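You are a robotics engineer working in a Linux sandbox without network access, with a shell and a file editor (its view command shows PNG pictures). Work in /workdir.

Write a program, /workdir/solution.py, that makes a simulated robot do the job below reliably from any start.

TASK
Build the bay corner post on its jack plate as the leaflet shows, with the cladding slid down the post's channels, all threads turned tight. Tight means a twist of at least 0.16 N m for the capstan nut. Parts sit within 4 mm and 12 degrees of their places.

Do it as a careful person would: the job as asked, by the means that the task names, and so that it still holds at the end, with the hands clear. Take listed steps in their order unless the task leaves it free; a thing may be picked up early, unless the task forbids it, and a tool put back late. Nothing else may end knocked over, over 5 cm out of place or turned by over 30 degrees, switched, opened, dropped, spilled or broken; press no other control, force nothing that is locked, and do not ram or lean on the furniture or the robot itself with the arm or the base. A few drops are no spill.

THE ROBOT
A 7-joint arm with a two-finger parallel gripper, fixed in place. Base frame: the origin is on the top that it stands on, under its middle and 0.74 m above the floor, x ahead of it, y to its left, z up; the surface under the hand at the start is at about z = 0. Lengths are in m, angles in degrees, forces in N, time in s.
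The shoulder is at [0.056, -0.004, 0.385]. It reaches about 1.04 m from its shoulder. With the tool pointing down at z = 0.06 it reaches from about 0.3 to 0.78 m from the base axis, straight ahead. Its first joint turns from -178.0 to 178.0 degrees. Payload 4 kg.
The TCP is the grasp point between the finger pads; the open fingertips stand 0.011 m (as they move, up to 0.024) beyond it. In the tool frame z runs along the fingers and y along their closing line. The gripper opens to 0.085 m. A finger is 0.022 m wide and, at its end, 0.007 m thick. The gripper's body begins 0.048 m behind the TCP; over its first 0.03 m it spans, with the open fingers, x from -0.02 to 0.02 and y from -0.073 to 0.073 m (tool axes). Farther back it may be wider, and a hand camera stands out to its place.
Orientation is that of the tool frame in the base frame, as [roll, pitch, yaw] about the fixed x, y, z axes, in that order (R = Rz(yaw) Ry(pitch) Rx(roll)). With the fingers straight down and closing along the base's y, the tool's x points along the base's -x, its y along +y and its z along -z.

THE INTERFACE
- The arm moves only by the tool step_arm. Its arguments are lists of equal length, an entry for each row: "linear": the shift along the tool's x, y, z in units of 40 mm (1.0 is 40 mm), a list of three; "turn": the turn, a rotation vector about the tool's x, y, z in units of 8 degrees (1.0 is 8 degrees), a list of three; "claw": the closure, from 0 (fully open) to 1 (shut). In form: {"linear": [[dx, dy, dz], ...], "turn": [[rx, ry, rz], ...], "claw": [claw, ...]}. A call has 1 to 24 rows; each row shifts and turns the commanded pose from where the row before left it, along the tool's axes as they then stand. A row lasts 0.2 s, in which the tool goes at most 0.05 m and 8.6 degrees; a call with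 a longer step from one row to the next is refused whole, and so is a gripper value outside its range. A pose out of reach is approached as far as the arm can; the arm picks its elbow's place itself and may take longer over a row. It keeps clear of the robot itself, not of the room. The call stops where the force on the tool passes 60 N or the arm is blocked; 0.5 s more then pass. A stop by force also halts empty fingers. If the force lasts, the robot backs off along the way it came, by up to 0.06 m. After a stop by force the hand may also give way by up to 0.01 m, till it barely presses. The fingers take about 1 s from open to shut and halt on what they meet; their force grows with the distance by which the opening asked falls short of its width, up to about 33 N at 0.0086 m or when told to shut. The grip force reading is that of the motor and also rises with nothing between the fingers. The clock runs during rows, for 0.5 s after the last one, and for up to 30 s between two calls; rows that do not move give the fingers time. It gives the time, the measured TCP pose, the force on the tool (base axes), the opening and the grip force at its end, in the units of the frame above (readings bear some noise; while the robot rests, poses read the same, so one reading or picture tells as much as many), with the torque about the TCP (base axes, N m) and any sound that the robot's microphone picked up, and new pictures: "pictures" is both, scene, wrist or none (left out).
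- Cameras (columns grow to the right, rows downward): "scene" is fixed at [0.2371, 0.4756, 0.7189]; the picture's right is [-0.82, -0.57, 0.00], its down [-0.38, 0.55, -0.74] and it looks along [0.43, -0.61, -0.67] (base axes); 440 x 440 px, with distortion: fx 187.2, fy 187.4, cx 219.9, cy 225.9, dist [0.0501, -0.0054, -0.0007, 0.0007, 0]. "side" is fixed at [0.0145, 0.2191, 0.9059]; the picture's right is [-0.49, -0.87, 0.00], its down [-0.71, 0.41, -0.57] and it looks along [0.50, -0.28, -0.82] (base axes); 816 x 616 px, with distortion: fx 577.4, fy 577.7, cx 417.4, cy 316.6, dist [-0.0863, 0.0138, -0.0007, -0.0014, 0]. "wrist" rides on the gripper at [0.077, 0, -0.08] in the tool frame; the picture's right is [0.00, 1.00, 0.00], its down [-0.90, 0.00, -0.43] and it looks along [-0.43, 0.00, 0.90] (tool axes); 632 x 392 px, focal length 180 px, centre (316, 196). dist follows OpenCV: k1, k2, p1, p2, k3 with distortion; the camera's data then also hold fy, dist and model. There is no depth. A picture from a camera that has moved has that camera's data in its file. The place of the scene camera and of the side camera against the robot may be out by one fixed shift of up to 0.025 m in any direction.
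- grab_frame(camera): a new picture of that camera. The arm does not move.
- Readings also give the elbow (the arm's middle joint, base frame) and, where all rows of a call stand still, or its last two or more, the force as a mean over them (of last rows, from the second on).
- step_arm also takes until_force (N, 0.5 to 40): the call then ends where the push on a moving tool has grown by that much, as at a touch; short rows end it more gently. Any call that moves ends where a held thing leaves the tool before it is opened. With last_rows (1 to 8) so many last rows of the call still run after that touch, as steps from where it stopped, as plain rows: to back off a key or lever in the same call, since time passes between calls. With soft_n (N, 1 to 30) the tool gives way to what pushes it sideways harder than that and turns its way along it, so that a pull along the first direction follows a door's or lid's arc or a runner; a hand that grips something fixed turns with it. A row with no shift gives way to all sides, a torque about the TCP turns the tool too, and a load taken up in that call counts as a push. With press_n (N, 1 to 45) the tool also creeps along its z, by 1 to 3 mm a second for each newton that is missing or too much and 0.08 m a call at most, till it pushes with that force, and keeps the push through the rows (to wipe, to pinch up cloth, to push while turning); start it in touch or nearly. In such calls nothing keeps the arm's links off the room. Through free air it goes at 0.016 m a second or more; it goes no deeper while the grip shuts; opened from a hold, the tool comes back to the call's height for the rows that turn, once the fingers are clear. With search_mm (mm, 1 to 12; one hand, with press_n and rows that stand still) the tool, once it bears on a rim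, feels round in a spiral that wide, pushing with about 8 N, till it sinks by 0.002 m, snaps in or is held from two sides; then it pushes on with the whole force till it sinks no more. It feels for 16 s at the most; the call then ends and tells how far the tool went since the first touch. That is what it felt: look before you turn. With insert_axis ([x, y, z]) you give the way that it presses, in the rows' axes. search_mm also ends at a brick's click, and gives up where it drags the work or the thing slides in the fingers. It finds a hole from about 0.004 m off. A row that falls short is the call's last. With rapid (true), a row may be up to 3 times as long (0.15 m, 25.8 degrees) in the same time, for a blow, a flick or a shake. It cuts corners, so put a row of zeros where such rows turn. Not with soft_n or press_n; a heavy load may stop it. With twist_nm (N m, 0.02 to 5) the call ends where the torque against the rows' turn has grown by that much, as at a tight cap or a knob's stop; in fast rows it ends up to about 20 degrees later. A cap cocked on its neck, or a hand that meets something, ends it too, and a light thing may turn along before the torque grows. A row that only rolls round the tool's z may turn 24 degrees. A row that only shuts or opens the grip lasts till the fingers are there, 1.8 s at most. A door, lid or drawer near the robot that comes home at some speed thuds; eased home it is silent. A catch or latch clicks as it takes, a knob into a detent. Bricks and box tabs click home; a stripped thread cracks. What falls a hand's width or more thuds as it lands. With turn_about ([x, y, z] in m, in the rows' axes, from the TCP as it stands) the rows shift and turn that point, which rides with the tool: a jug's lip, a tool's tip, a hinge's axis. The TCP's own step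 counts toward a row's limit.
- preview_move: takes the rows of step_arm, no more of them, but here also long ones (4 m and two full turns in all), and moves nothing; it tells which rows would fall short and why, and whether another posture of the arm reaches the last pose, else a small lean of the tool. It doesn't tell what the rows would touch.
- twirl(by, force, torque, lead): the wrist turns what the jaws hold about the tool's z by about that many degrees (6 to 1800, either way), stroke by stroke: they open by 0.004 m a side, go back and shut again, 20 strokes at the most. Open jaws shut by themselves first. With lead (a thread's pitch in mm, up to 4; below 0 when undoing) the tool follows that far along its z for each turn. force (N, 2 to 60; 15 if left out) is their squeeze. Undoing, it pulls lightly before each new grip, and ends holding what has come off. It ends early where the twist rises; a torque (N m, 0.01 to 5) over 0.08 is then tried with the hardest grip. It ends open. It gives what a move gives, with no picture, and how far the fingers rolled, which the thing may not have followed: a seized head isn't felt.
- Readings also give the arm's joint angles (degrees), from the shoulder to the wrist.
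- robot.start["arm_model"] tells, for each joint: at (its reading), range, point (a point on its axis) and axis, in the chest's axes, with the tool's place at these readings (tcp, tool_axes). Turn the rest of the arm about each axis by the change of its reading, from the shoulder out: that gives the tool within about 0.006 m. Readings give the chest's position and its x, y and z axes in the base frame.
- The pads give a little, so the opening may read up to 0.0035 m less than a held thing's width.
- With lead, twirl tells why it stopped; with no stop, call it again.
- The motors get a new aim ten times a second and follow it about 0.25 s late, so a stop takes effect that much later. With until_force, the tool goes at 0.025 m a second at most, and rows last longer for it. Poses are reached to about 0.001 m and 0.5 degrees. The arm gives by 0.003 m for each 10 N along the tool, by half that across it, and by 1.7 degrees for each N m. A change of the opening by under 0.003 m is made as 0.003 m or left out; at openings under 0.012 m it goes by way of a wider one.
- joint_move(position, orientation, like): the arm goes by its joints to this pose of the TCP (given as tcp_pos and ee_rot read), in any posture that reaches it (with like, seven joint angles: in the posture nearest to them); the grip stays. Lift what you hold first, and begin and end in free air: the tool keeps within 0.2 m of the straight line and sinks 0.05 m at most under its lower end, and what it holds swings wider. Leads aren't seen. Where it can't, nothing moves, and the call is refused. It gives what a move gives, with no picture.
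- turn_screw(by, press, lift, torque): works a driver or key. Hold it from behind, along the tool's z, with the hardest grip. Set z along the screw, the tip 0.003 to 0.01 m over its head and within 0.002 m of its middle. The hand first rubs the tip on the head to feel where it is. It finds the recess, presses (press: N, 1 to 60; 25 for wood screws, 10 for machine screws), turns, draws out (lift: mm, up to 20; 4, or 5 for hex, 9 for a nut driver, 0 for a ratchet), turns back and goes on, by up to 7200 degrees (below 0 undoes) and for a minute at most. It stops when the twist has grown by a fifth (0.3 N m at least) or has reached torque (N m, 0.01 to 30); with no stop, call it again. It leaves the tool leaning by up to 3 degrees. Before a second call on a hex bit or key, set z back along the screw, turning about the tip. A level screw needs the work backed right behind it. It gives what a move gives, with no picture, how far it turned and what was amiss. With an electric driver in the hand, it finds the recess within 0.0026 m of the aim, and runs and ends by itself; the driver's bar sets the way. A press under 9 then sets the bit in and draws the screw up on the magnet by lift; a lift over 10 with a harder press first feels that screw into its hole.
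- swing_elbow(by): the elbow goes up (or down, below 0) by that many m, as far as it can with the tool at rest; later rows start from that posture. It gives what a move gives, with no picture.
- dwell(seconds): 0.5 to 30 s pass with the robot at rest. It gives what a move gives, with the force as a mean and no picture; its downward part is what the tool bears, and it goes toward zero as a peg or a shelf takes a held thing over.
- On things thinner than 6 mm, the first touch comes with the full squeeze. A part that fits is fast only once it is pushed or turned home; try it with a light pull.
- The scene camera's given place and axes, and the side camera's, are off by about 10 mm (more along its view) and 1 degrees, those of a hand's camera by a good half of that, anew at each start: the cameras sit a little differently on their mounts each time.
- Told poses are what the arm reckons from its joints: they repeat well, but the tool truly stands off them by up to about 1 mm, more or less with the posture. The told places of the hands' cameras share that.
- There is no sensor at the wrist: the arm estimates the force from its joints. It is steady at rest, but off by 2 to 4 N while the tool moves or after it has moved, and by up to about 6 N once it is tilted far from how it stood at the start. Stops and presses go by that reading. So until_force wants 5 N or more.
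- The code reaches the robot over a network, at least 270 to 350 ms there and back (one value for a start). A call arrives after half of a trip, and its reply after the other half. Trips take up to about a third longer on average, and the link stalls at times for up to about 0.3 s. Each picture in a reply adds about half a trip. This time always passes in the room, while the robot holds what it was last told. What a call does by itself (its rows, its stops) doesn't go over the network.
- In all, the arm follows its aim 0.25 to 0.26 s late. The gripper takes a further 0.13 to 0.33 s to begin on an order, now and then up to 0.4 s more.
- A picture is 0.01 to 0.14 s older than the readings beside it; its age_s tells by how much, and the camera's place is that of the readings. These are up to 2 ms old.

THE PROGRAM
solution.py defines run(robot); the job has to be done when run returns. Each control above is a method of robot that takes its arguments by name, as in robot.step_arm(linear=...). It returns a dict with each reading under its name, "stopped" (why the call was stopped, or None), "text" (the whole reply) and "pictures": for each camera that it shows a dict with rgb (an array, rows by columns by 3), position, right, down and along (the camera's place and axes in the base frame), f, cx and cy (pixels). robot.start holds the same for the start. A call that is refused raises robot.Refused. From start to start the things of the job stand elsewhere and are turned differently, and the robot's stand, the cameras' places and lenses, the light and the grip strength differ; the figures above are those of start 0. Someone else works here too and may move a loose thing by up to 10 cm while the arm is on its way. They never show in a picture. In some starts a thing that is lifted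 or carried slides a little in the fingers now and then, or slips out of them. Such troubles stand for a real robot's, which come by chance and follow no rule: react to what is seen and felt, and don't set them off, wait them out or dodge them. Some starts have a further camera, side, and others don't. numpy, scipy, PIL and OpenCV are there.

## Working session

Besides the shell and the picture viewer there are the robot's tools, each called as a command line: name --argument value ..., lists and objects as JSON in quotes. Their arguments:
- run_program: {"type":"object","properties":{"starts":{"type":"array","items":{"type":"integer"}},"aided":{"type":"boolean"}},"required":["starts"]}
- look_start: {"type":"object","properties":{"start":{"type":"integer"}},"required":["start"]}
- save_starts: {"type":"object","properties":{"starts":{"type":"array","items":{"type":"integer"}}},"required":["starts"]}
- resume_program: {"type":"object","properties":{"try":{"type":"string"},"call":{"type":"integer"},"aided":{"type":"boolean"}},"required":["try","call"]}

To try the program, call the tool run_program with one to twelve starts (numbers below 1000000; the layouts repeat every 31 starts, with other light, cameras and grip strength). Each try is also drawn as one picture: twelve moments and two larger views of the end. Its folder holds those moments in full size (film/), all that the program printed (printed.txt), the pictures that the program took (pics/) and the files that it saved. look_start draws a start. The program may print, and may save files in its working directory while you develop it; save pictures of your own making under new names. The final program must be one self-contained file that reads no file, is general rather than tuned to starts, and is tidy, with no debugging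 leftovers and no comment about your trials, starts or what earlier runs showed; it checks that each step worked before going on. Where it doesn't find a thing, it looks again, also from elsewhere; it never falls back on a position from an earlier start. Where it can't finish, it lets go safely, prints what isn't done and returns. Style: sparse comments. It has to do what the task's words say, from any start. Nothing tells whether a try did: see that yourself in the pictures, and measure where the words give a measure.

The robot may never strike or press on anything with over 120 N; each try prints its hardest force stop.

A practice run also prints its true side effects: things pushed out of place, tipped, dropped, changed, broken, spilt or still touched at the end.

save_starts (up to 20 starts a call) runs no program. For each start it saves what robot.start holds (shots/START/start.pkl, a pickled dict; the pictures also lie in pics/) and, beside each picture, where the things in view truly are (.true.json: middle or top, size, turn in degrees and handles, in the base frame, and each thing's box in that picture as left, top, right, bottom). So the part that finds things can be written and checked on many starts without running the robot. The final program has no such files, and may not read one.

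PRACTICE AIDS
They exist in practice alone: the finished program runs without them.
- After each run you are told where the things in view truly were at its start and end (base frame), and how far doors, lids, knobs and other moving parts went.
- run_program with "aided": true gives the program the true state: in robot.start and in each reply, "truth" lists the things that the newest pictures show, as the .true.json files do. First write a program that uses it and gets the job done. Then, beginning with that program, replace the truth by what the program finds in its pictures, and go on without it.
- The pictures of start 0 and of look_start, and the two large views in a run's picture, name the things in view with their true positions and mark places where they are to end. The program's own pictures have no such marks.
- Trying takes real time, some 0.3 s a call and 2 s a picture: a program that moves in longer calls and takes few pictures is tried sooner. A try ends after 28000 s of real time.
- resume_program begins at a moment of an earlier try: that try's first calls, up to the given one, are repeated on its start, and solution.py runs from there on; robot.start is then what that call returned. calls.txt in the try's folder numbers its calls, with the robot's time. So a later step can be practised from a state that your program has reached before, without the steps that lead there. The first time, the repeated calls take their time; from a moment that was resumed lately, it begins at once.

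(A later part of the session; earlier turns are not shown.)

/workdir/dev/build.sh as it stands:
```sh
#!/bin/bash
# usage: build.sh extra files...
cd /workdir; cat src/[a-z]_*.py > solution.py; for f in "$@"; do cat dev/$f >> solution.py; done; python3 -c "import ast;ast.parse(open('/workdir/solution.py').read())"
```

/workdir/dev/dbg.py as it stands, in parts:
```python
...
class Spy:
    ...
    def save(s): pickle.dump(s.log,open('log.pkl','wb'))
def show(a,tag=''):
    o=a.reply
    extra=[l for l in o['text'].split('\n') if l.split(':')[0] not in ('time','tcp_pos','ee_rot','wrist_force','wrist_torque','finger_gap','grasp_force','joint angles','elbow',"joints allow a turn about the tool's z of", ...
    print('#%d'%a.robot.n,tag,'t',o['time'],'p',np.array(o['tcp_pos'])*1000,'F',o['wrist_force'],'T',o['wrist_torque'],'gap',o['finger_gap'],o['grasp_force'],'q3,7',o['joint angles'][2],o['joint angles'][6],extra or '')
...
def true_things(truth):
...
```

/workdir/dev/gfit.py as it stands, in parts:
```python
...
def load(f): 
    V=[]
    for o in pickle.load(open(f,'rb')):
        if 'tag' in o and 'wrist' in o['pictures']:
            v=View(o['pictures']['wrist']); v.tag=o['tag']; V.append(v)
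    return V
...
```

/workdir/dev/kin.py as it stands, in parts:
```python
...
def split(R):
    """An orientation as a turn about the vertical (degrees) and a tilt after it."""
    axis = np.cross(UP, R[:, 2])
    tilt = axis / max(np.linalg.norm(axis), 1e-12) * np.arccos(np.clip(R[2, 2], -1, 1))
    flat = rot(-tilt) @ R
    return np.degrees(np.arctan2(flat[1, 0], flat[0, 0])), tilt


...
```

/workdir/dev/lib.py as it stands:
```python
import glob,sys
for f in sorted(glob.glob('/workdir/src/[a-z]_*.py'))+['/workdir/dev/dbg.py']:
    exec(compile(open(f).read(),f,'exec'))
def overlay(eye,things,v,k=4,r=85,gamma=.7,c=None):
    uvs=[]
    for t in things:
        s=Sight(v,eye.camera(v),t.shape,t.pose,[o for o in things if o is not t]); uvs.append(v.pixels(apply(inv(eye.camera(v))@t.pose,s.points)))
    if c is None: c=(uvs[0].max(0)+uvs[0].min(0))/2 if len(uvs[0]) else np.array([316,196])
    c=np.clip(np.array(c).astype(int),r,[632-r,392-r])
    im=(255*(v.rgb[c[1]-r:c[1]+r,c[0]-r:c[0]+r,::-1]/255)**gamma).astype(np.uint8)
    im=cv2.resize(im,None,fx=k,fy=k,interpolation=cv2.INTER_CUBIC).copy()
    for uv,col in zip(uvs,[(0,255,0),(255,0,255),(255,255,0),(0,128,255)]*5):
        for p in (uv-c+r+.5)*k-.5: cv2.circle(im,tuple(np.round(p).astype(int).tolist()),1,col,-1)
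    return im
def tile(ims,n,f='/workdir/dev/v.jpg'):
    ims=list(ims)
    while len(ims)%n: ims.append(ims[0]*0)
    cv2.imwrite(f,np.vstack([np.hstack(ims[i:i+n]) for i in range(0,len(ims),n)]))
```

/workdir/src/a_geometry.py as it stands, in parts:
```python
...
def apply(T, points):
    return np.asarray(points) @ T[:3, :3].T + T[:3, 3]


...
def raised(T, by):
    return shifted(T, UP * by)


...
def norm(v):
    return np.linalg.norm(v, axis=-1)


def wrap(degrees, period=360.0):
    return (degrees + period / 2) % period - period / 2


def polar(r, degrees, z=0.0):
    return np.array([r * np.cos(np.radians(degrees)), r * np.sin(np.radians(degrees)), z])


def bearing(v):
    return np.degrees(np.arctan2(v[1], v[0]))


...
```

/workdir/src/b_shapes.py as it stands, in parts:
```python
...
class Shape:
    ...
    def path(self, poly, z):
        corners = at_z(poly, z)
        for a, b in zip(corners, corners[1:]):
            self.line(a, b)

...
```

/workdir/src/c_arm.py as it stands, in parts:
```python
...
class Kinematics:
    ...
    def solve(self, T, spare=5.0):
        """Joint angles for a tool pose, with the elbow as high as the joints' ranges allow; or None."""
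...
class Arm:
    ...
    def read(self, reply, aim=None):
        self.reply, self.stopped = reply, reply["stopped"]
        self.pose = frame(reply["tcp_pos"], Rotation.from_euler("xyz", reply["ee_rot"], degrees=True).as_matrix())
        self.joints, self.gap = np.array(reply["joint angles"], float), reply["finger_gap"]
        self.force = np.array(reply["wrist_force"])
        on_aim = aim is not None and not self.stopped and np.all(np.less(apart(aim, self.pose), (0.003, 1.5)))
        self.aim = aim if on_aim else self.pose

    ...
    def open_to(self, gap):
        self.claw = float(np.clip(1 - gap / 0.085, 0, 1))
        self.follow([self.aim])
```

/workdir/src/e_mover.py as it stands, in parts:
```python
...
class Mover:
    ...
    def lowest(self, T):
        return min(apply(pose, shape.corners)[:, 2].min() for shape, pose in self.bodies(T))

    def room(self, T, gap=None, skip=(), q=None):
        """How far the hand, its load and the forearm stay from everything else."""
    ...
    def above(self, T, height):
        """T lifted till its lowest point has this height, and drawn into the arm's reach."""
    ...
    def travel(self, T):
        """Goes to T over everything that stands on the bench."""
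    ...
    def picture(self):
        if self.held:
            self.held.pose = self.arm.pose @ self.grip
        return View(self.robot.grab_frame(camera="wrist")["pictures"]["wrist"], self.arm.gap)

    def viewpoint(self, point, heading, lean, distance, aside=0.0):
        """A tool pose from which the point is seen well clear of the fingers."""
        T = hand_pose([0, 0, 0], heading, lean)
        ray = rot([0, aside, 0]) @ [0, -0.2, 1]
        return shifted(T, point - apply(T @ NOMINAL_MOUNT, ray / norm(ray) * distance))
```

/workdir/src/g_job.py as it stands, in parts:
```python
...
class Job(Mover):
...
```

View /workdir/dev/v.jpg

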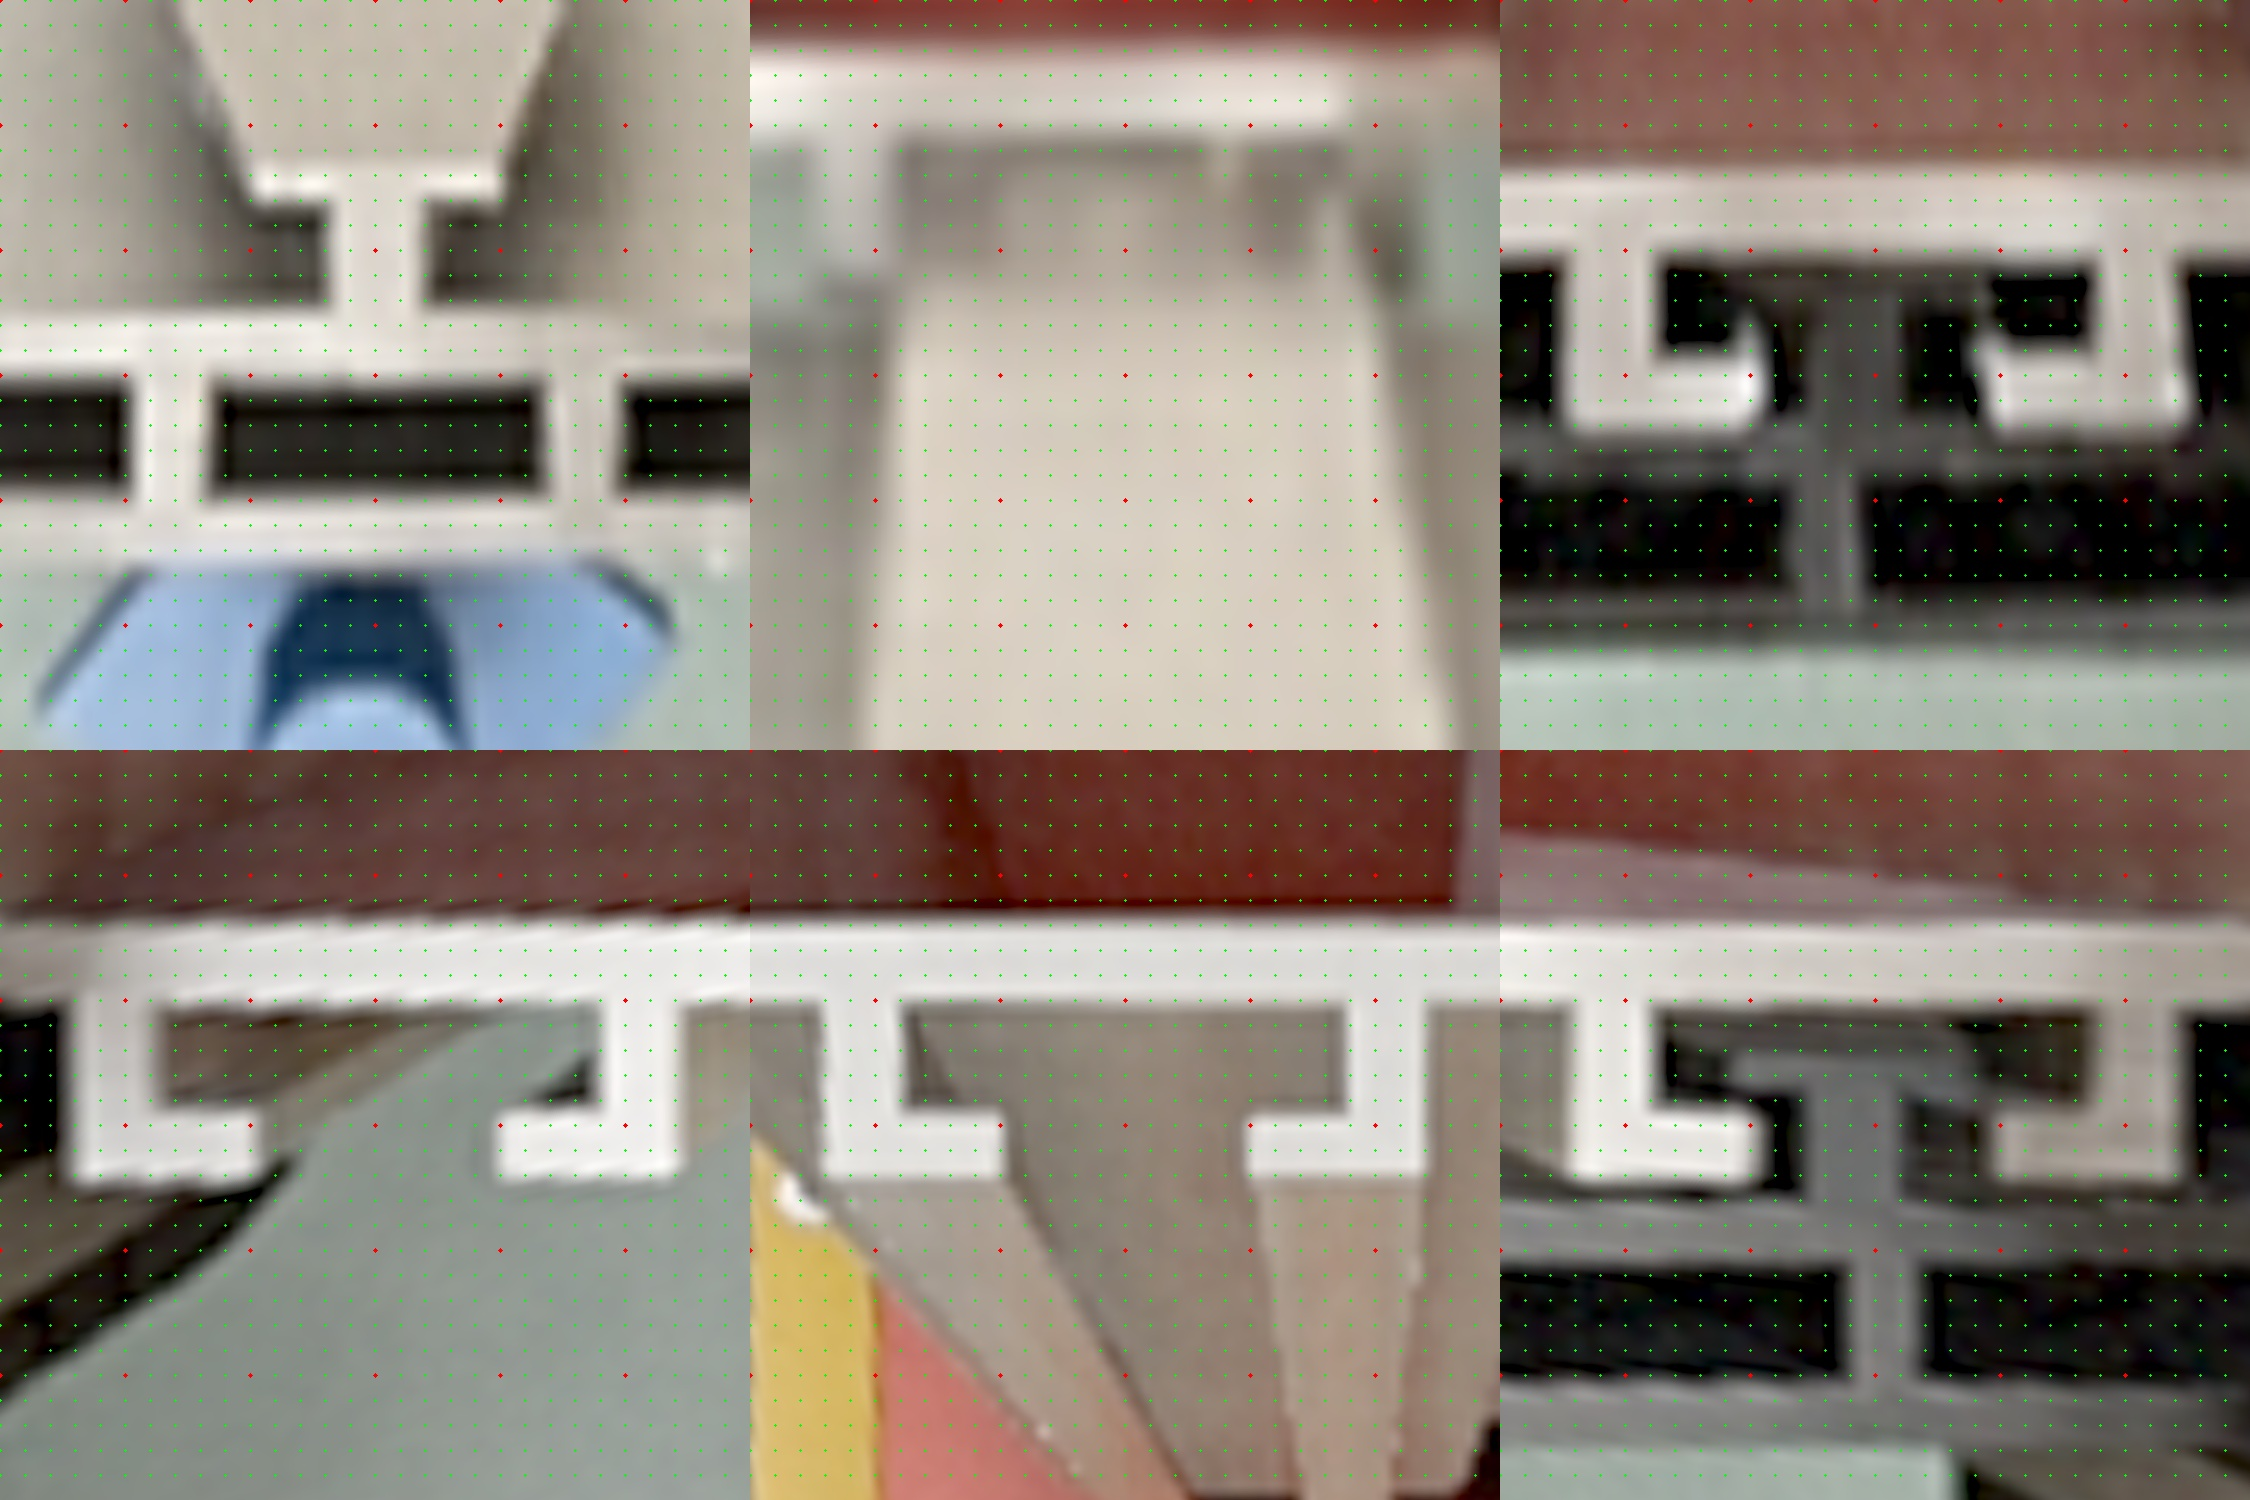

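```bash
cd /workdir; cat > solution.py <<'E'
import os, numpy as np
def run(robot):
    print(os.getcwd(), os.path.exists('/workdir/runs/010_start25/log.pkl'), list(robot.start.keys()))
    def st(d,n=1,**k):
        o=robot.step_arm(linear=[[x/40 for x in d]]*n,turn=[[0,0,0]]*n,claw=[1]*n,**k)
        print(d,n,o['tcp_pos'],o['wrist_force'],o['wrist_torque'],o['stopped'],[l for l in o['text'].split('\n') if 'heard' in l]); return o
    for i in range(8):
        o=st([0,0,1])
        if abs(o['wrist_force'][2])>20: break
    for i in range(6):
        o=st([0,0,4],4,until_force=12)
E
tail -5 runs/010_start25/calls.txt
```

```text
183 495.2 s step_arm
184 496.3 s step_arm
185 497.5 s step_arm
186 498.9 s step_arm
187 499.2 s grab_frame
```

resume_program --try "010_start25" --call 186 --aided true

```text
start 25: the program ran to its end; ended at 518 s after 14 calls; force stops 0; side effects: bay adaptor0 is still touched; picture: runs/011_start25/film.png
truly, at the start (base frame, m): thrust washer middle [0.661, -0.017, 0.004], turned 140.0 degrees; post foot middle [0.635, 0.198, 0.015], turned -9.0 degrees; corner post middle [0.751, 0.236, 0.055], turned 72.0 degrees; frame adaptor middle [0.339, -0.086, 0.055], turned 63.0 degrees; frame adaptor middle [0.578, -0.069, 0.055], turned 134.0 degrees; corner cover middle [0.678, 0.076, 0.055], turned 117.0 degrees; post head middle [0.285, -0.163, 0.02], turned 97.0 degrees; capstan nut middle [0.512, -0.232, 0.009], turned 17.0 degrees; jack plate middle [0.502, 0.064, 0.03], turned -135.0 degrees
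truly, at the end (base frame, m): thrust washer middle [0.502, 0.064, 0.036], turned 113.0 degrees; post foot middle [0.502, 0.063, 0.055], turned -45.0 degrees; corner post middle [0.502, 0.063, 0.101], turned 134.0 degrees; frame adaptor middle [0.48, 0.041, 0.107], turned -135.0 degrees; frame adaptor middle [0.578, -0.069, 0.055], turned 134.0 degrees; corner cover middle [0.503, 0.07, 0.101], turned 44.0 degrees; post head middle [0.285, -0.163, 0.02], turned 97.0 degrees; capstan nut middle [0.502, 0.064, 0.023], turned -135.0 degrees; jack plate middle [0.502, 0.064, 0.03], turned -136.0 degrees; leaflet middle [0.833, -0.116, 0.133], turned -134.0 degrees
/workdir/runs/011_start25 True ['stopped', 'text', 'time', 'tcp_pos', 'ee_rot', 'wrist_force', 'wrist_torque', 'finger_gap', 'grasp_force', 'joint angles', 'elbow', "joints allow a turn about the tool's z of", 'chest position', 'chest axes', 'stopped in row 3', 'truth', 'pictures', 'arm_model']
[0, 0, 1] 1 [0.4749, 0.0361, 0.2584] [-1.0, 0.7, -1.5] [-0.2, 0.06, -0.06] None []
[0, 0, 1] 1 [0.4747, 0.0358, 0.2566] [-1.2, 1.1, -1.1] [-0.21, -0.04, -0.13] None []
[0, 0, 1] 1 [0.4747, 0.036, 0.2557] [-1.8, 1.3, -0.9] [-0.34, -0.21, -0.07] None []
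[0, 0, 1] 1 [0.4747, 0.036, 0.2559] [-1.9, 1.4, -0.8] [-0.35, -0.22, -0.08] None []
[0, 0, 1] 1 [0.4744, 0.0355, 0.2539] [-0.7, 1.6, -1.4] [-0.25, -0.12, -0.05] None []
[0, 0, 1] 1 [0.4745, 0.0353, 0.2528] [-0.9, 1.5, -1.1] [-0.32, -0.2, -0.07] None []
[0, 0, 1] 1 [0.4742, 0.0352, 0.2518] [-1.1, 1.4, -0.7] [-0.32, -0.07, -0.08] None []
[0, 0, 1] 1 [0.4746, 0.0354, 0.251] [-1.6, 1.5, -1.4] [-0.33, -0.18, -0.07] None []
[0, 0, 4] 4 [0.4751, 0.0353, 0.2352] [-1.9, 2.8, -1.2] [-0.44, -0.1, 0.01] None []
[0, 0, 4] 4 [0.4746, 0.0354, 0.2189] [-0.9, 2.5, -2.0] [-0.39, -0.19, 0.07] None []
[0, 0, 4] 4 [0.475, 0.0356, 0.2032] [-0.8, 0.7, -1.9] [-0.26, -0.05, -0.12] None []
[0, 0, 4] 4 [0.4745, 0.0355, 0.1866] [-1.7, 0.1, -1.1] [-0.07, -0.09, -0.02] None []
[0, 0, 4] 4 [0.4739, 0.0354, 0.1709] [-1.7, 2.4, -1.9] [-0.39, -0.17, -0.14] None []
[0, 0, 4] 4 [0.4744, 0.0355, 0.1549] [-1.2, 1.9, -1.7] [-0.39, 0.02, 0.03] None []
```

```bash
cd /workdir; python3 - <<'E'
p='src/e_mover.py'; s=open(p).read()
s+='''
    def look_at(self, point, headings, distance, aside=0.0):
        """A view of the point, as nearly from above as the arm can manage; None if there is none."""
        for lean, heading in itertools.product((12, 0, 24, -12, 36, -24, 48, -36, 60), headings):
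            T = self.viewpoint(point, heading, lean, distance, aside)
            T = raised(T, max(0.0, self.OVERHEAD + 0.005 - self.lowest(T)))
            q = self.kin.solve(T)
            if q is not None and abs(q[2]) < 15 and self.room(T, q=q) > 0.04:
                self.travel(T)
                return self.picture()
        return None


'''
open(p,'w').write(s)
E
cat > dev/x3.py <<'E'
def run(robot):
    robot=Spy(robot)
    try: go(robot)
    finally: robot.save()
def go(robot):
    m=Job(robot); a=m.arm; m.taken=[]
    a.open_to(.085)
    m.go(m.above(a.aim,.36))
    m.OVERHEAD=.34
    c=np.array([.42,.12,0]); az=bearing(c)
    for p,h in ((c,az-90),(c,az),(c+polar(.3,az),az)):
        T=m.viewpoint(p,h,12 if p is c else 40,.52 if p is c else .58); m.travel(T); m.picture(); show(a)
    m.OVERHEAD=.14
    th=[]
    for k,kw,o in robot.log:
        for t in true_things(o.get('truth',[])):
            if not any(x.kind==t.kind and norm(x.middle-t.middle)<.02 for x in th): th.append(t)
    T={t.kind:t for t in th}; m.things+=[T['plate'],T['leaflet']]
    plate=T['plate']; c=plate.pose[:3,3]; az=bearing(c)
    for h,aside in ((-140,25),(-70,-25),(0,0),(70,25),(140,-25)):
        print('cal',h,m.look_at(c,[az+h,az+h+20,az+h-20],.26,aside) is not None, a.reply['ee_rot'],a.reply['time'])
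    yaw=bearing(plate.pose[:3,0])
    for x in (-.38,-.19,0,.19,.38):
        p=apply(plate.pose,[x,.02,0])
        print('raster',x,m.look_at(p,[bearing(p)+wrap(yaw-bearing(p),180)],.42) is not None, a.reply['ee_rot'],a.reply['time'])
E
dev/build.sh dbg.py x3.py
```

```text
(no output)
```

run_program --starts '[0,1,2,3,4,5,6,7,8,9,10,11]' --aided true

```text
start 0: the program ran to its end; ended at 78 s after 30 calls; force stops 0; side effects: none; picture: runs/012_start0/film.png
truly, at the start (base frame, m): thrust washer middle [0.58, -0.137, 0.004], turned 87.0 degrees; post foot middle [0.387, 0.071, 0.015], turned -31.0 degrees; corner post middle [0.42, 0.185, 0.055], turned 130.0 degrees; frame adaptor middle [0.584, 0.059, 0.055], turned 53.0 degrees; frame adaptor middle [0.672, -0.426, 0.055], turned -35.0 degrees; corner cover middle [0.222, 0.182, 0.055], turned -127.0 degrees; post head middle [0.629, -0.285, 0.02], turned 28.0 degrees; capstan nut middle [0.381, -0.214, 0.009], turned 77.0 degrees; jack plate middle [0.502, -0.064, 0.03], turned -45.0 degrees
truly, at the end (base frame, m): thrust washer middle [0.58, -0.137, 0.004], turned 87.0 degrees; post foot middle [0.387, 0.071, 0.015], turned -31.0 degrees; corner post middle [0.42, 0.185, 0.055], turned 130.0 degrees; frame adaptor middle [0.584, 0.059, 0.055], turned 53.0 degrees; frame adaptor middle [0.672, -0.426, 0.055], turned -35.0 degrees; corner cover middle [0.222, 0.182, 0.055], turned -127.0 degrees; post head middle [0.629, -0.285, 0.02], turned 28.0 degrees; capstan nut middle [0.381, -0.214, 0.009], turned 77.0 degrees; jack plate middle [0.502, -0.064, 0.03], turned -45.0 degrees
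#5  t 7.9 p [409.  157.1 424.8] F [0.1, -0.3, -1.1] T [0.02, 0.15, -0.13] gap 0.0852 0.1 q3,7 -1.1 -109.7 
#7  t 14.9 p [382.9 109.4 425. ] F [-1.1, -1.0, -1.5] T [0.06, -0.09, 0.01] gap 0.0852 0.2 q3,7 -0.8 -3.1 
#9  t 18.6 p [459.  131.3 411.3] F [-1.4, 0.9, -1.6] T [-0.05, -0.4, -0.39] gap 0.0852 0.2 q3,7 -2.1 -7.8 
cal -140 True [-179.9, -12.1, -147.5] 26.8
cal -70 True [180.0, -12.1, -77.4] 31.2
cal 0 True [-180.0, -11.9, -7.3] 38.5
cal 70 True [-180.0, -12.0, 62.7] 45.7
cal 140 True [180.0, -12.0, 132.8] 50.0
raster -0.38 True [179.9, -11.9, -44.7] 65.8
raster -0.19 True [-179.8, -11.7, -45.0] 69.1
raster 0 True [179.9, -11.9, -44.9] 72.2
raster 0.19 True [179.9, -11.9, -44.9] 75.1
raster 0.38 True [-179.8, -24.0, -45.0] 77.2

start 1: the program ran to its end; ended at 81 s after 29 calls; force stops 0; side effects: none; picture: runs/012_start1/film.png
truly, at the start (base frame, m): thrust washer middle [0.573, 0.363, 0.004], turned -162.0 degrees; post foot middle [0.39, 0.351, 0.015], turned -125.0 degrees; corner post middle [0.378, 0.087, 0.055], turned -164.0 degrees; frame adaptor middle [0.528, 0.255, 0.055], turned 134.0 degrees; frame adaptor middle [0.556, 0.636, 0.055], turned 39.0 degrees; corner cover middle [0.251, 0.118, 0.055], turned -177.0 degrees; post head middle [0.669, 0.324, 0.02], turned 176.0 degrees; capstan nut middle [0.517, 0.427, 0.009], turned 175.0 degrees; jack plate middle [0.417, 0.219, 0.03], turned 45.0 degrees; leaflet middle [0.225, 0.503, 0.133], turned 48.0 degrees
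truly, at the end (base frame, m): thrust washer middle [0.573, 0.363, 0.004], turned -162.0 degrees; post foot middle [0.39, 0.351, 0.015], turned -125.0 degrees; corner post middle [0.378, 0.087, 0.055], turned -164.0 degrees; frame adaptor middle [0.528, 0.255, 0.055], turned 134.0 degrees; frame adaptor middle [0.556, 0.636, 0.055], turned 39.0 degrees; corner cover middle [0.251, 0.118, 0.055], turned -177.0 degrees; post head middle [0.669, 0.324, 0.02], turned 176.0 degrees; capstan nut middle [0.517, 0.427, 0.009], turned 175.0 degrees
#4  t 15.7 p [409.8 156.8 425.3] F [-0.7, 0.6, -1.0] T [-0.14, -0.05, -0.13] gap 0.0851 0.1 q3,7 1.5 -108.8 
#6  t 22.6 p [383.  109.6 424.8] F [0.2, 1.6, -0.8] T [-0.21, -0.11, -0.09] gap 0.0851 0.1 q3,7 1.3 -3.8 
#8  t 26.3 p [458.9 130.2 411.2] F [0.4, 0.5, -3.1] T [0.04, -0.2, -0.2] gap 0.0851 0.1 q3,7 -0.3 -9.0 
cal -140 True [-180.0, -11.9, -112.5] 34.7
cal -70 True [179.9, -12.1, -42.4] 39.0
cal 0 True [179.8, -11.9, 28.0] 46.3
cal 70 True [179.9, -12.2, 97.6] 54.4
cal 140 True [-179.8, -11.9, 167.7] 58.6
raster -0.38 True [180.0, 24.1, 45.2] 66.8
raster -0.19 True [180.0, 0.2, 44.9] 69.2
raster 0 True [180.0, -12.0, 44.8] 71.4
raster 0.19 True [180.0, -12.0, 44.8] 74.7
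raster 0.38 True [180.0, -11.9, 44.8] 80.2

start 2: the program ran to its end; ended at 77 s after 29 calls; force stops 0; side effects: none; picture: runs/012_start2/film.png
truly, at the start (base frame, m): thrust washer middle [0.602, -0.11, 0.004], turned 166.0 degrees; post foot middle [0.36, 0.062, 0.015], turned 45.0 degrees; corner post middle [0.438, 0.213, 0.055], turned 8.0 degrees; frame adaptor middle [0.548, 0.112, 0.055], turned 32.0 degrees; frame adaptor middle [0.471, -0.192, 0.055], turned 58.0 degrees; corner cover middle [0.332, 0.234, 0.055], turned 43.0 degrees; post head middle [0.697, -0.315, 0.02], turned 52.0 degrees; capstan nut middle [0.892, -0.166, 0.009], turned 91.0 degrees; jack plate middle [0.502, -0.064, 0.03], turned -45.0 degrees; leaflet middle [0.729, 0.151, 0.133], turned -42.0 degrees
truly, at the end (base frame, m): thrust washer middle [0.602, -0.11, 0.004], turned 166.0 degrees; post foot middle [0.36, 0.062, 0.015], turned 45.0 degrees; corner post middle [0.438, 0.213, 0.055], turned 8.0 degrees; frame adaptor middle [0.548, 0.112, 0.055], turned 32.0 degrees; frame adaptor middle [0.471, -0.192, 0.055], turned 58.0 degrees; corner cover middle [0.332, 0.234, 0.055], turned 43.0 degrees; post head middle [0.697, -0.315, 0.02], turned 52.0 degrees; capstan nut middle [0.892, -0.166, 0.009], turned 91.0 degrees; jack plate middle [0.502, -0.064, 0.03], turned -45.0 degrees; leaflet middle [0.729, 0.151, 0.133], turned -42.0 degrees
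#4  t 6.2 p [409.  157.3 425.2] F [0.5, 1.5, -0.7] T [-0.19, -0.06, -0.16] gap 0.0852 0.0 q3,7 0.4 -109.5 
#6  t 13.2 p [383.2 109.4 424.9] F [-0.6, 0.2, -1.4] T [-0.03, 0.14, -0.12] gap 0.0852 0.1 q3,7 0.6 -3.5 
#8  t 17.0 p [458.3 130.9 411.1] F [-0.1, 0.3, -1.5] T [-0.18, -0.31, -0.11] gap 0.0852 0.0 q3,7 -1.7 -9.6 
cal -140 True [179.7, -12.0, -147.0] 25.3
cal -70 True [-179.9, -12.2, -77.5] 29.8
cal 0 True [-180.0, -11.8, -7.5] 37.1
cal 70 True [180.0, -11.8, 62.5] 44.4
cal 140 True [-179.9, -12.0, 132.7] 48.7
raster -0.38 True [179.8, -12.0, -44.8] 64.7
raster -0.19 True [180.0, -12.0, -45.0] 68.1
raster 0 True [180.0, -11.8, -45.0] 71.3
raster 0.19 True [180.0, -11.8, -45.0] 74.2
raster 0.38 True [-179.9, -23.9, -45.0] 76.2

start 3: the program ran to its end; ended at 90 s after 28 calls; force stops 0; side effects: none; picture: runs/012_start3/film.png
truly, at the start (base frame, m): thrust washer middle [0.38, 0.066, 0.004], turned -4.0 degrees; post foot middle [0.381, 0.335, 0.015], turned 79.0 degrees; corner post middle [0.374, 0.594, 0.055], turned -83.0 degrees; frame adaptor middle [0.453, 0.081, 0.055], turned -93.0 degrees; frame adaptor middle [0.447, -0.129, 0.055], turned -121.0 degrees; corner cover middle [0.125, 0.424, 0.055], turned -79.0 degrees; post head middle [0.327, -0.127, 0.02], turned 92.0 degrees; capstan nut middle [0.175, -0.092, 0.009], turned 28.0 degrees; jack plate middle [0.31, 0.2, 0.03], turned -90.0 degrees; leaflet middle [0.625, 0.22, 0.133], turned -88.0 degrees
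truly, at the end (base frame, m): thrust washer middle [0.38, 0.066, 0.004], turned -4.0 degrees; post foot middle [0.381, 0.335, 0.015], turned 79.0 degrees; corner post middle [0.374, 0.594, 0.055], turned -83.0 degrees; frame adaptor middle [0.453, 0.081, 0.055], turned -93.0 degrees; frame adaptor middle [0.447, -0.129, 0.055], turned -121.0 degrees; corner cover middle [0.125, 0.424, 0.055], turned -79.0 degrees; post head middle [0.327, -0.127, 0.02], turned 92.0 degrees; capstan nut middle [0.175, -0.092, 0.009], turned 28.0 degrees
#4  t 15.9 p [409.1 157.3 424.8] F [-0.1, -0.6, -1.2] T [0.15, 0.08, -0.05] gap 0.0852 0.1 q3,7 2.6 -108.5 
#6  t 22.9 p [383.  109.8 424.6] F [2.5, -1.1, 0.0] T [0.3, 0.22, 0.09] gap 0.0852 0.0 q3,7 2.3 -4.2 
#8  t 26.8 p [458.6 131.  410.7] F [-0.4, -2.0, 0.0] T [0.4, -0.33, 0.17] gap 0.0852 0.0 q3,7 0.4 -9.8 
cal -140 True [-179.8, -12.1, -107.1] 35.4
cal -70 True [179.9, 12.1, -17.0] 43.5
cal 0 True [179.8, 0.1, 32.9] 46.2
cal 70 True [-179.8, -24.2, 122.5] 56.3
cal 140 True [-180.0, -12.0, 172.8] 59.9
raster -0.38 True [-180.0, -11.8, 90.0] 67.0
raster -0.19 True [179.9, -12.0, 90.1] 70.2
raster 0 True [179.8, -12.0, 90.1] 73.6
raster 0.19 True [180.0, -12.0, 90.1] 77.3
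raster 0.38 True [-179.8, -11.8, -90.1] 89.0

start 4: the program ran to its end; ended at 71 s after 31 calls; force stops 0; side effects: none; picture: runs/012_start4/film.png
truly, at the start (base frame, m): thrust washer middle [0.441, 0.23, 0.004], turned -21.0 degrees; post foot middle [0.616, -0.039, 0.015], turned 23.0 degrees; corner post middle [0.76, 0.23, 0.055], turned -127.0 degrees; frame adaptor middle [0.539, -0.133, 0.055], turned 76.0 degrees; frame adaptor middle [0.462, -0.039, 0.055], turned 3.0 degrees; corner cover middle [0.704, 0.133, 0.055], turned -43.0 degrees; post head middle [0.301, -0.043, 0.02], turned -175.0 degrees; capstan nut middle [0.587, 0.205, 0.009], turned -120.0 degrees; leaflet middle [0.795, -0.109, 0.133], turned -136.0 degrees; jack plate middle [0.537, 0.099, 0.03], turned -135.0 degrees
truly, at the end (base frame, m): thrust washer middle [0.441, 0.23, 0.004], turned -21.0 degrees; post foot middle [0.616, -0.039, 0.015], turned 23.0 degrees; corner post middle [0.76, 0.23, 0.055], turned -127.0 degrees; frame adaptor middle [0.539, -0.133, 0.055], turned 76.0 degrees; frame adaptor middle [0.462, -0.039, 0.055], turned 3.0 degrees; corner cover middle [0.704, 0.133, 0.055], turned -43.0 degrees; post head middle [0.301, -0.043, 0.02], turned -175.0 degrees; capstan nut middle [0.587, 0.205, 0.009], turned -120.0 degrees
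#4  t 5.9 p [408.9 157.3 424.8] F [-0.6, -0.1, -0.7] T [-0.03, -0.05, -0.02] gap 0.0853 0.2 q3,7 0.9 -109.4 
#6  t 12.9 p [382.6 109.3 425.1] F [-1.1, -1.6, -1.3] T [0.21, -0.1, 0.05] gap 0.0853 0.0 q3,7 1.1 -3.3 
#8  t 16.7 p [459.1 130.9 410.7] F [-0.1, 0.3, 0.7] T [-0.03, 0.04, 0.17] gap 0.0853 0.1 q3,7 -1.1 -9.4 
cal -140 True [-180.0, -11.8, -129.6] 26.1
cal -70 True [-180.0, -12.2, -59.6] 31.8
cal 0 True [180.0, -11.8, 10.5] 38.7
cal 70 True [-179.8, -11.8, 80.4] 45.9
cal 140 True [179.9, -12.2, 150.6] 51.6
raster -0.38 True [-180.0, -23.9, 44.9] 58.7
raster -0.19 True [180.0, -12.2, 44.9] 61.0
raster 0 True [180.0, -12.2, 45.0] 64.1
raster 0.19 True [179.8, -12.0, 45.1] 67.1
raster 0.38 True [180.0, -11.9, 44.9] 70.6

start 5: the program ran to its end; ended at 86 s after 29 calls; force stops 0; side effects: none; picture: runs/012_start5/film.png
truly, at the start (base frame, m): thrust washer middle [0.594, -0.141, 0.004], turned -136.0 degrees; post foot middle [0.391, -0.131, 0.015], turned 170.0 degrees; corner post middle [0.436, 0.217, 0.055], turned 74.0 degrees; frame adaptor middle [0.733, -0.072, 0.055], turned -87.0 degrees; frame adaptor middle [0.632, -0.2, 0.055], turned -94.0 degrees; corner cover middle [0.579, 0.033, 0.055], turned 81.0 degrees; post head middle [0.629, -0.388, 0.02], turned 38.0 degrees; capstan nut middle [0.814, -0.151, 0.009], turned -163.0 degrees; leaflet middle [0.766, 0.113, 0.133], turned -45.0 degrees; jack plate middle [0.502, -0.064, 0.03], turned -45.0 degrees
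truly, at the end (base frame, m): thrust washer middle [0.594, -0.141, 0.004], turned -136.0 degrees; post foot middle [0.391, -0.131, 0.015], turned 170.0 degrees; corner post middle [0.436, 0.217, 0.055], turned 74.0 degrees; frame adaptor middle [0.733, -0.072, 0.055], turned -87.0 degrees; frame adaptor middle [0.632, -0.2, 0.055], turned -94.0 degrees; corner cover middle [0.579, 0.033, 0.055], turned 81.0 degrees; post head middle [0.629, -0.388, 0.02], turned 38.0 degrees; capstan nut middle [0.814, -0.151, 0.009], turned -163.0 degrees; jack plate middle [0.502, -0.064, 0.03], turned -45.0 degrees; leaflet middle [0.766, 0.113, 0.133], turned -45.0 degrees
#4  t 16.3 p [409.5 157.3 424.6] F [1.0, -0.3, 1.7] T [0.01, 0.05, -0.1] gap 0.0851 0.0 q3,7 -1.0 -109.3 
#6  t 23.2 p [383.  109.2 424.8] F [-0.8, -0.9, 0.1] T [0.18, 0.03, 0.03] gap 0.0851 0.0 q3,7 -0.7 -3.4 
#8  t 26.9 p [458.7 131.4 410.8] F [-0.8, -0.7, -0.3] T [0.18, -0.09, -0.02] gap 0.0851 0.1 q3,7 -2.6 -9.0 
cal -140 True [179.8, -12.1, -147.2] 35.2
cal -70 True [179.9, -12.1, -77.2] 39.6
cal 0 True [179.8, -11.8, -7.4] 46.8
cal 70 True [-180.0, -12.0, 62.6] 54.0
cal 140 True [-179.8, -12.2, 132.7] 58.4
raster -0.38 True [179.7, -11.9, -45.0] 74.3
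raster -0.19 True [-179.9, -11.7, -45.1] 77.6
raster 0 True [-179.9, -11.7, -45.1] 80.8
raster 0.19 True [-180.0, -11.7, -45.0] 83.6
raster 0.38 True [-179.9, -24.0, -45.1] 85.8

start 6: the program ran to its end; ended at 81 s after 31 calls; force stops 0; side effects: none; picture: runs/012_start6/film.png
truly, at the start (base frame, m): thrust washer middle [0.607, 0.15, 0.004], turned -47.0 degrees; post foot middle [0.721, 0.486, 0.015], turned -129.0 degrees; corner post middle [0.694, 0.214, 0.055], turned -167.0 degrees; frame adaptor middle [0.489, 0.023, 0.055], turned 133.0 degrees; frame adaptor middle [0.485, -0.126, 0.055], turned -116.0 degrees; corner cover middle [0.84, 0.398, 0.055], turned -41.0 degrees; post head middle [0.38, 0.029, 0.02], turned -55.0 degrees; capstan nut middle [0.504, 0.122, 0.009], turned 108.0 degrees; jack plate middle [0.537, 0.24, 0.03], turned -135.0 degrees; leaflet middle [0.777, 0.029, 0.133], turned -134.0 degrees
truly, at the end (base frame, m): thrust washer middle [0.607, 0.15, 0.004], turned -47.0 degrees; post foot middle [0.721, 0.486, 0.015], turned -129.0 degrees; corner post middle [0.694, 0.214, 0.055], turned -167.0 degrees; frame adaptor middle [0.489, 0.023, 0.055], turned 133.0 degrees; frame adaptor middle [0.485, -0.126, 0.055], turned -116.0 degrees; corner cover middle [0.84, 0.398, 0.055], turned -41.0 degrees; post head middle [0.38, 0.029, 0.02], turned -55.0 degrees; capstan nut middle [0.504, 0.122, 0.009], turned 108.0 degrees
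#4  t 16.7 p [409.6 157.  424.7] F [0.3, -1.1, -1.0] T [0.24, -0.11, -0.17] gap 0.0851 0.1 q3,7 1.6 -108.8 
#6  t 23.5 p [382.8 109.3 424.9] F [0.3, 0.3, 0.2] T [0.17, -0.13, -0.18] gap 0.0851 0.1 q3,7 1.6 -3.3 
#8  t 27.4 p [458.4 130.9 411.1] F [-1.0, -0.2, 0.5] T [0.01, -0.02, -0.08] gap 0.0851 0.1 q3,7 -0.2 -8.9 
cal -140 True [179.8, -12.1, -115.7] 36.6
cal -70 True [-179.9, -11.9, -46.1] 42.5
cal 0 True [-179.8, -11.9, 24.0] 48.9
cal 70 True [-180.0, -12.1, 94.0] 55.5
cal 140 True [-179.9, -12.2, 164.1] 61.7
raster -0.38 True [179.7, -23.9, 45.2] 69.3
raster -0.19 True [179.8, -12.1, 45.1] 71.8
raster 0 True [-179.8, -12.0, 45.0] 75.4
raster 0.19 True [-179.8, -12.1, 45.0] 78.2
raster 0.38 True [179.9, -0.3, 45.1] 80.3

start 7: the program crashed; ended at 19 s after 9 calls; force stops 0; side effects: none; picture: runs/012_start7/film.png
truly, at the start (base frame, m): thrust washer middle [0.55, -0.129, 0.004], turned 33.0 degrees; post foot middle [0.65, 0.199, 0.015], turned 24.0 degrees; corner post middle [0.756, 0.381, 0.055], turned -98.0 degrees; frame adaptor middle [0.437, 0.046, 0.055], turned -43.0 degrees; frame adaptor middle [0.397, -0.174, 0.055], turned 16.0 degrees; corner cover middle [0.466, 0.257, 0.055], turned -39.0 degrees; post head middle [0.489, -0.054, 0.02], turned -152.0 degrees; capstan nut middle [0.748, 0.089, 0.009], turned -141.0 degrees
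truly, at the end (base frame, m): thrust washer middle [0.55, -0.129, 0.004], turned 33.0 degrees; post foot middle [0.65, 0.199, 0.015], turned 24.0 degrees; corner post middle [0.756, 0.381, 0.055], turned -98.0 degrees; frame adaptor middle [0.437, 0.046, 0.055], turned -43.0 degrees; frame adaptor middle [0.397, -0.174, 0.055], turned 16.0 degrees; corner cover middle [0.466, 0.257, 0.055], turned -39.0 degrees; post head middle [0.489, -0.054, 0.02], turned -152.0 degrees; capstan nut middle [0.748, 0.089, 0.009], turned -141.0 degrees; jack plate middle [0.537, 0.099, 0.03], turned -135.0 degrees
#5  t 7.8 p [409.  157.5 424.8] F [2.4, -1.1, -1.6] T [0.19, 0.27, -0.26] gap 0.0851 0.0 q3,7 -0.1 -109.6 
#7  t 14.8 p [382.7 109.6 425.2] F [1.1, -0.3, -1.9] T [0.18, 0.01, -0.26] gap 0.0851 0.0 q3,7 0.1 -3.3 
#9  t 18.5 p [458.6 130.9 411.1] F [1.2, -0.2, -2.0] T [0.06, -0.24, -0.01] gap 0.0851 0.1 q3,7 -1.7 -8.8 
Traceback (most recent call last):
  File "solution.py", line 958, in run
    try: go(robot)
         ~~^^^^^^^
  File "solution.py", line 973, in go
    T={t.kind:t for t in th}; m.things+=[T['plate'],T['leaflet']]
                                                    ~^^^^^^^^^^^
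KeyError: 'leaflet'

start 8: the program ran to its end; ended at 82 s after 31 calls; force stops 0; side effects: none; picture: runs/012_start8/film.png
truly, at the start (base frame, m): thrust washer middle [0.363, -0.115, 0.004], turned -14.0 degrees; post foot middle [0.483, 0.016, 0.015], turned 94.0 degrees; corner post middle [0.577, 0.305, 0.055], turned -75.0 degrees; frame adaptor middle [0.569, -0.058, 0.055], turned -101.0 degrees; frame adaptor middle [0.394, -0.04, 0.055], turned 170.0 degrees; corner cover middle [0.69, 0.467, 0.055], turned 143.0 degrees; post head middle [0.232, -0.196, 0.02], turned 145.0 degrees; capstan nut middle [0.396, 0.193, 0.009], turned -136.0 degrees; jack plate middle [0.537, 0.17, 0.03], turned -135.0 degrees; leaflet middle [0.757, -0.088, 0.133], turned -137.0 degrees
truly, at the end (base frame, m): thrust washer middle [0.363, -0.115, 0.004], turned -14.0 degrees; post foot middle [0.483, 0.016, 0.015], turned 94.0 degrees; corner post middle [0.577, 0.305, 0.055], turned -75.0 degrees; frame adaptor middle [0.569, -0.058, 0.055], turned -101.0 degrees; frame adaptor middle [0.394, -0.04, 0.055], turned 170.0 degrees; corner cover middle [0.69, 0.467, 0.055], turned 143.0 degrees; post head middle [0.232, -0.196, 0.02], turned 145.0 degrees; capstan nut middle [0.396, 0.193, 0.009], turned -136.0 degrees
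#4  t 16.0 p [409.4 157.  424.9] F [0.3, 1.1, -2.0] T [-0.17, 0.07, 0.0] gap 0.0853 0.2 q3,7 1.3 -109.1 
#6  t 22.9 p [382.7 109.6 424.5] F [0.1, 0.5, 0.3] T [-0.03, 0.04, 0.15] gap 0.0853 0.1 q3,7 1.3 -3.8 
#8  t 26.7 p [459.  131.6 410.5] F [0.7, 1.7, 0.3] T [-0.06, 0.21, -0.1] gap 0.0853 0.1 q3,7 -1.2 -10.1 
cal -140 True [-179.9, -12.0, -122.3] 36.0
cal -70 True [-179.9, -11.9, -52.4] 41.9
cal 0 True [179.7, -11.8, 17.4] 48.8
cal 70 True [179.9, -11.7, 87.4] 55.7
cal 140 True [179.8, -11.9, 157.6] 61.9
raster -0.38 True [179.6, -24.2, 45.2] 69.3
raster -0.19 True [-179.9, -12.3, 44.8] 71.6
raster 0 True [180.0, -12.2, 44.9] 75.0
raster 0.19 True [179.8, -12.0, 45.0] 78.0
raster 0.38 True [180.0, -12.0, 44.9] 81.7

start 9: the program crashed; ended at 16 s after 8 calls; force stops 0; side effects: none; picture: runs/012_start9/film.png
truly, at the start (base frame, m): thrust washer middle [0.541, -0.094, 0.004], turned -64.0 degrees; post foot middle [0.684, 0.075, 0.015], turned -56.0 degrees; corner post middle [0.887, 0.284, 0.055], turned -144.0 degrees; frame adaptor middle [0.378, 0.085, 0.055], turned 152.0 degrees; frame adaptor middle [0.51, 0.069, 0.055], turned -51.0 degrees; corner cover middle [0.644, 0.388, 0.055], turned -30.0 degrees; post head middle [0.368, -0.141, 0.02], turned 157.0 degrees; capstan nut middle [0.391, -0.017, 0.009], turned -145.0 degrees
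truly, at the end (base frame, m): thrust washer middle [0.541, -0.094, 0.004], turned -64.0 degrees; post foot middle [0.684, 0.075, 0.015], turned -56.0 degrees; corner post middle [0.887, 0.284, 0.055], turned -144.0 degrees; frame adaptor middle [0.378, 0.085, 0.055], turned 152.0 degrees; frame adaptor middle [0.51, 0.069, 0.055], turned -51.0 degrees; corner cover middle [0.644, 0.388, 0.055], turned -30.0 degrees; post head middle [0.368, -0.141, 0.02], turned 157.0 degrees; capstan nut middle [0.391, -0.017, 0.009], turned -145.0 degrees; jack plate middle [0.608, 0.17, 0.03], turned -135.0 degrees
#4  t 4.8 p [409.3 158.1 425.2] F [0.1, 0.3, -0.3] T [0.08, -0.22, -0.07] gap 0.0851 0.0 q3,7 3.2 -108.9 
#6  t 11.9 p [382.7 109.1 425.2] F [0.5, 0.6, -0.1] T [-0.05, 0.01, 0.01] gap 0.0851 0.2 q3,7 3.0 -3.6 
#8  t 15.7 p [458.5 130.8 411.3] F [-1.1, 0.3, -0.4] T [0.03, -0.32, 0.05] gap 0.0851 0.0 q3,7 0.5 -10.8 
Traceback (most recent call last):
  File "solution.py", line 958, in run
    try: go(robot)
         ~~^^^^^^^
  File "solution.py", line 973, in go
    T={t.kind:t for t in th}; m.things+=[T['plate'],T['leaflet']]
                                                    ~^^^^^^^^^^^
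KeyError: 'leaflet'

start 10: the program ran to its end; ended at 76 s after 28 calls; force stops 0; side effects: none; picture: runs/012_start10/film.png
truly, at the start (base frame, m): thrust washer middle [0.622, -0.061, 0.004], turned -125.0 degrees; post foot middle [0.505, 0.163, 0.015], turned -141.0 degrees; corner post middle [0.307, 0.342, 0.055], turned -12.0 degrees; frame adaptor middle [0.648, 0.023, 0.055], turned -24.0 degrees; frame adaptor middle [0.533, 0.03, 0.055], turned -110.0 degrees; corner cover middle [0.336, 0.106, 0.055], turned -37.0 degrees; post head middle [0.746, -0.224, 0.02], turned -20.0 degrees; capstan nut middle [0.483, -0.073, 0.009], turned 62.0 degrees; jack plate middle [0.431, 0.007, 0.03], turned -45.0 degrees
truly, at the end (base frame, m): thrust washer middle [0.622, -0.061, 0.004], turned -125.0 degrees; post foot middle [0.505, 0.163, 0.015], turned -141.0 degrees; corner post middle [0.307, 0.342, 0.055], turned -12.0 degrees; frame adaptor middle [0.648, 0.023, 0.055], turned -24.0 degrees; frame adaptor middle [0.533, 0.03, 0.055], turned -110.0 degrees; corner cover middle [0.336, 0.106, 0.055], turned -37.0 degrees; post head middle [0.746, -0.224, 0.02], turned -20.0 degrees; capstan nut middle [0.483, -0.073, 0.009], turned 62.0 degrees
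#4  t 6.5 p [409.2 157.2 425.4] F [-0.4, -2.1, 0.5] T [0.35, -0.16, -0.22] gap 0.085 0.1 q3,7 -0.6 -109.6 
#6  t 13.4 p [383.2 109.8 424.8] F [-1.3, -1.1, 0.3] T [0.17, -0.22, 0.07] gap 0.085 0.1 q3,7 -0.2 -3.0 
#8  t 17.1 p [459.2 131.1 410.8] F [0.0, -1.5, -1.2] T [0.24, -0.33, -0.01] gap 0.085 0.1 q3,7 -2.7 -9.4 
cal -140 True [179.8, -12.1, -138.9] 25.4
cal -70 True [-179.8, -11.9, -89.2] 29.1
cal 0 True [-179.8, -11.9, 0.8] 37.6
cal 70 True [-179.9, -11.9, 91.1] 46.2
cal 140 True [-179.8, -11.8, 141.0] 49.9
raster -0.38 True [-179.9, -11.9, 135.3] 53.9
raster -0.19 True [-179.8, -12.1, -44.8] 65.5
raster 0 True [-179.9, -11.8, -45.1] 68.9
raster 0.19 True [-179.9, -11.9, -45.1] 71.8
raster 0.38 True [-179.9, -11.9, -45.0] 75.2

start 11: the program ran to its end; ended at 71 s after 31 calls; force stops 0; side effects: none; picture: runs/012_start11/film.png
truly, at the start (base frame, m): thrust washer middle [0.431, -0.069, 0.004], turned 155.0 degrees; post foot middle [0.693, 0.271, 0.015], turned -52.0 degrees; corner post middle [0.849, 0.242, 0.055], turned 20.0 degrees; frame adaptor middle [0.635, 0.016, 0.055], turned 31.0 degrees; frame adaptor middle [0.726, 0.053, 0.055], turned 112.0 degrees; corner cover middle [0.72, 0.149, 0.055], turned -130.0 degrees; post head middle [0.339, -0.007, 0.02], turned 5.0 degrees; capstan nut middle [0.446, 0.106, 0.009], turned -128.0 degrees; leaflet middle [0.779, -0.112, 0.133], turned -130.0 degrees
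truly, at the end (base frame, m): thrust washer middle [0.431, -0.069, 0.004], turned 155.0 degrees; post foot middle [0.693, 0.271, 0.015], turned -52.0 degrees; corner post middle [0.849, 0.242, 0.055], turned 20.0 degrees; frame adaptor middle [0.635, 0.016, 0.055], turned 31.0 degrees; frame adaptor middle [0.726, 0.053, 0.055], turned 112.0 degrees; corner cover middle [0.72, 0.149, 0.055], turned -130.0 degrees; post head middle [0.339, -0.007, 0.02], turned 5.0 degrees; capstan nut middle [0.446, 0.106, 0.009], turned -128.0 degrees
#4  t 5.3 p [409.3 157.  425.2] F [-0.9, -1.4, -1.1] T [0.16, -0.21, -0.06] gap 0.0851 0.1 q3,7 -1.2 -109.5 
#6  t 12.3 p [382.7 109.7 424.4] F [-1.4, -0.2, 1.3] T [-0.02, -0.27, 0.03] gap 0.0851 0.1 q3,7 -1.0 -3.3 
#8  t 16.1 p [458.3 131.1 410.8] F [-3.9, -2.0, 0.1] T [0.1, -0.42, 0.03] gap 0.0851 0.0 q3,7 -2.8 -8.5 
cal -140 True [179.9, -11.9, -126.7] 25.4
cal -70 True [-179.9, -12.1, -57.1] 31.5
cal 0 True [179.9, -12.0, 13.2] 38.2
cal 70 True [-179.9, -11.8, 83.1] 45.0
cal 140 True [180.0, -12.0, 153.3] 51.2
raster -0.38 True [179.9, -23.7, 45.0] 58.4
raster -0.19 True [179.9, -12.2, 44.9] 60.9
raster 0 True [179.9, -12.1, 44.9] 64.4
raster 0.19 True [179.9, -12.1, 44.9] 67.3
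raster 0.38 True [-180.0, -12.0, 45.1] 70.7
```

```bash
cd /workdir/dev; cat > t11.py <<'E'
from lib import *
ims=[]
for s in (1,3,7,9):
    L=pickle.load(open(f'runs/012_start{s}/log.pkl','rb'))
    ims+=[o['pictures']['wrist']['rgb'][...,::-1] for k,kw,o in L if k=='grab_frame'][:3]
tile(ims,3)
E
python3 t11.py
```

```text
(no output)
```

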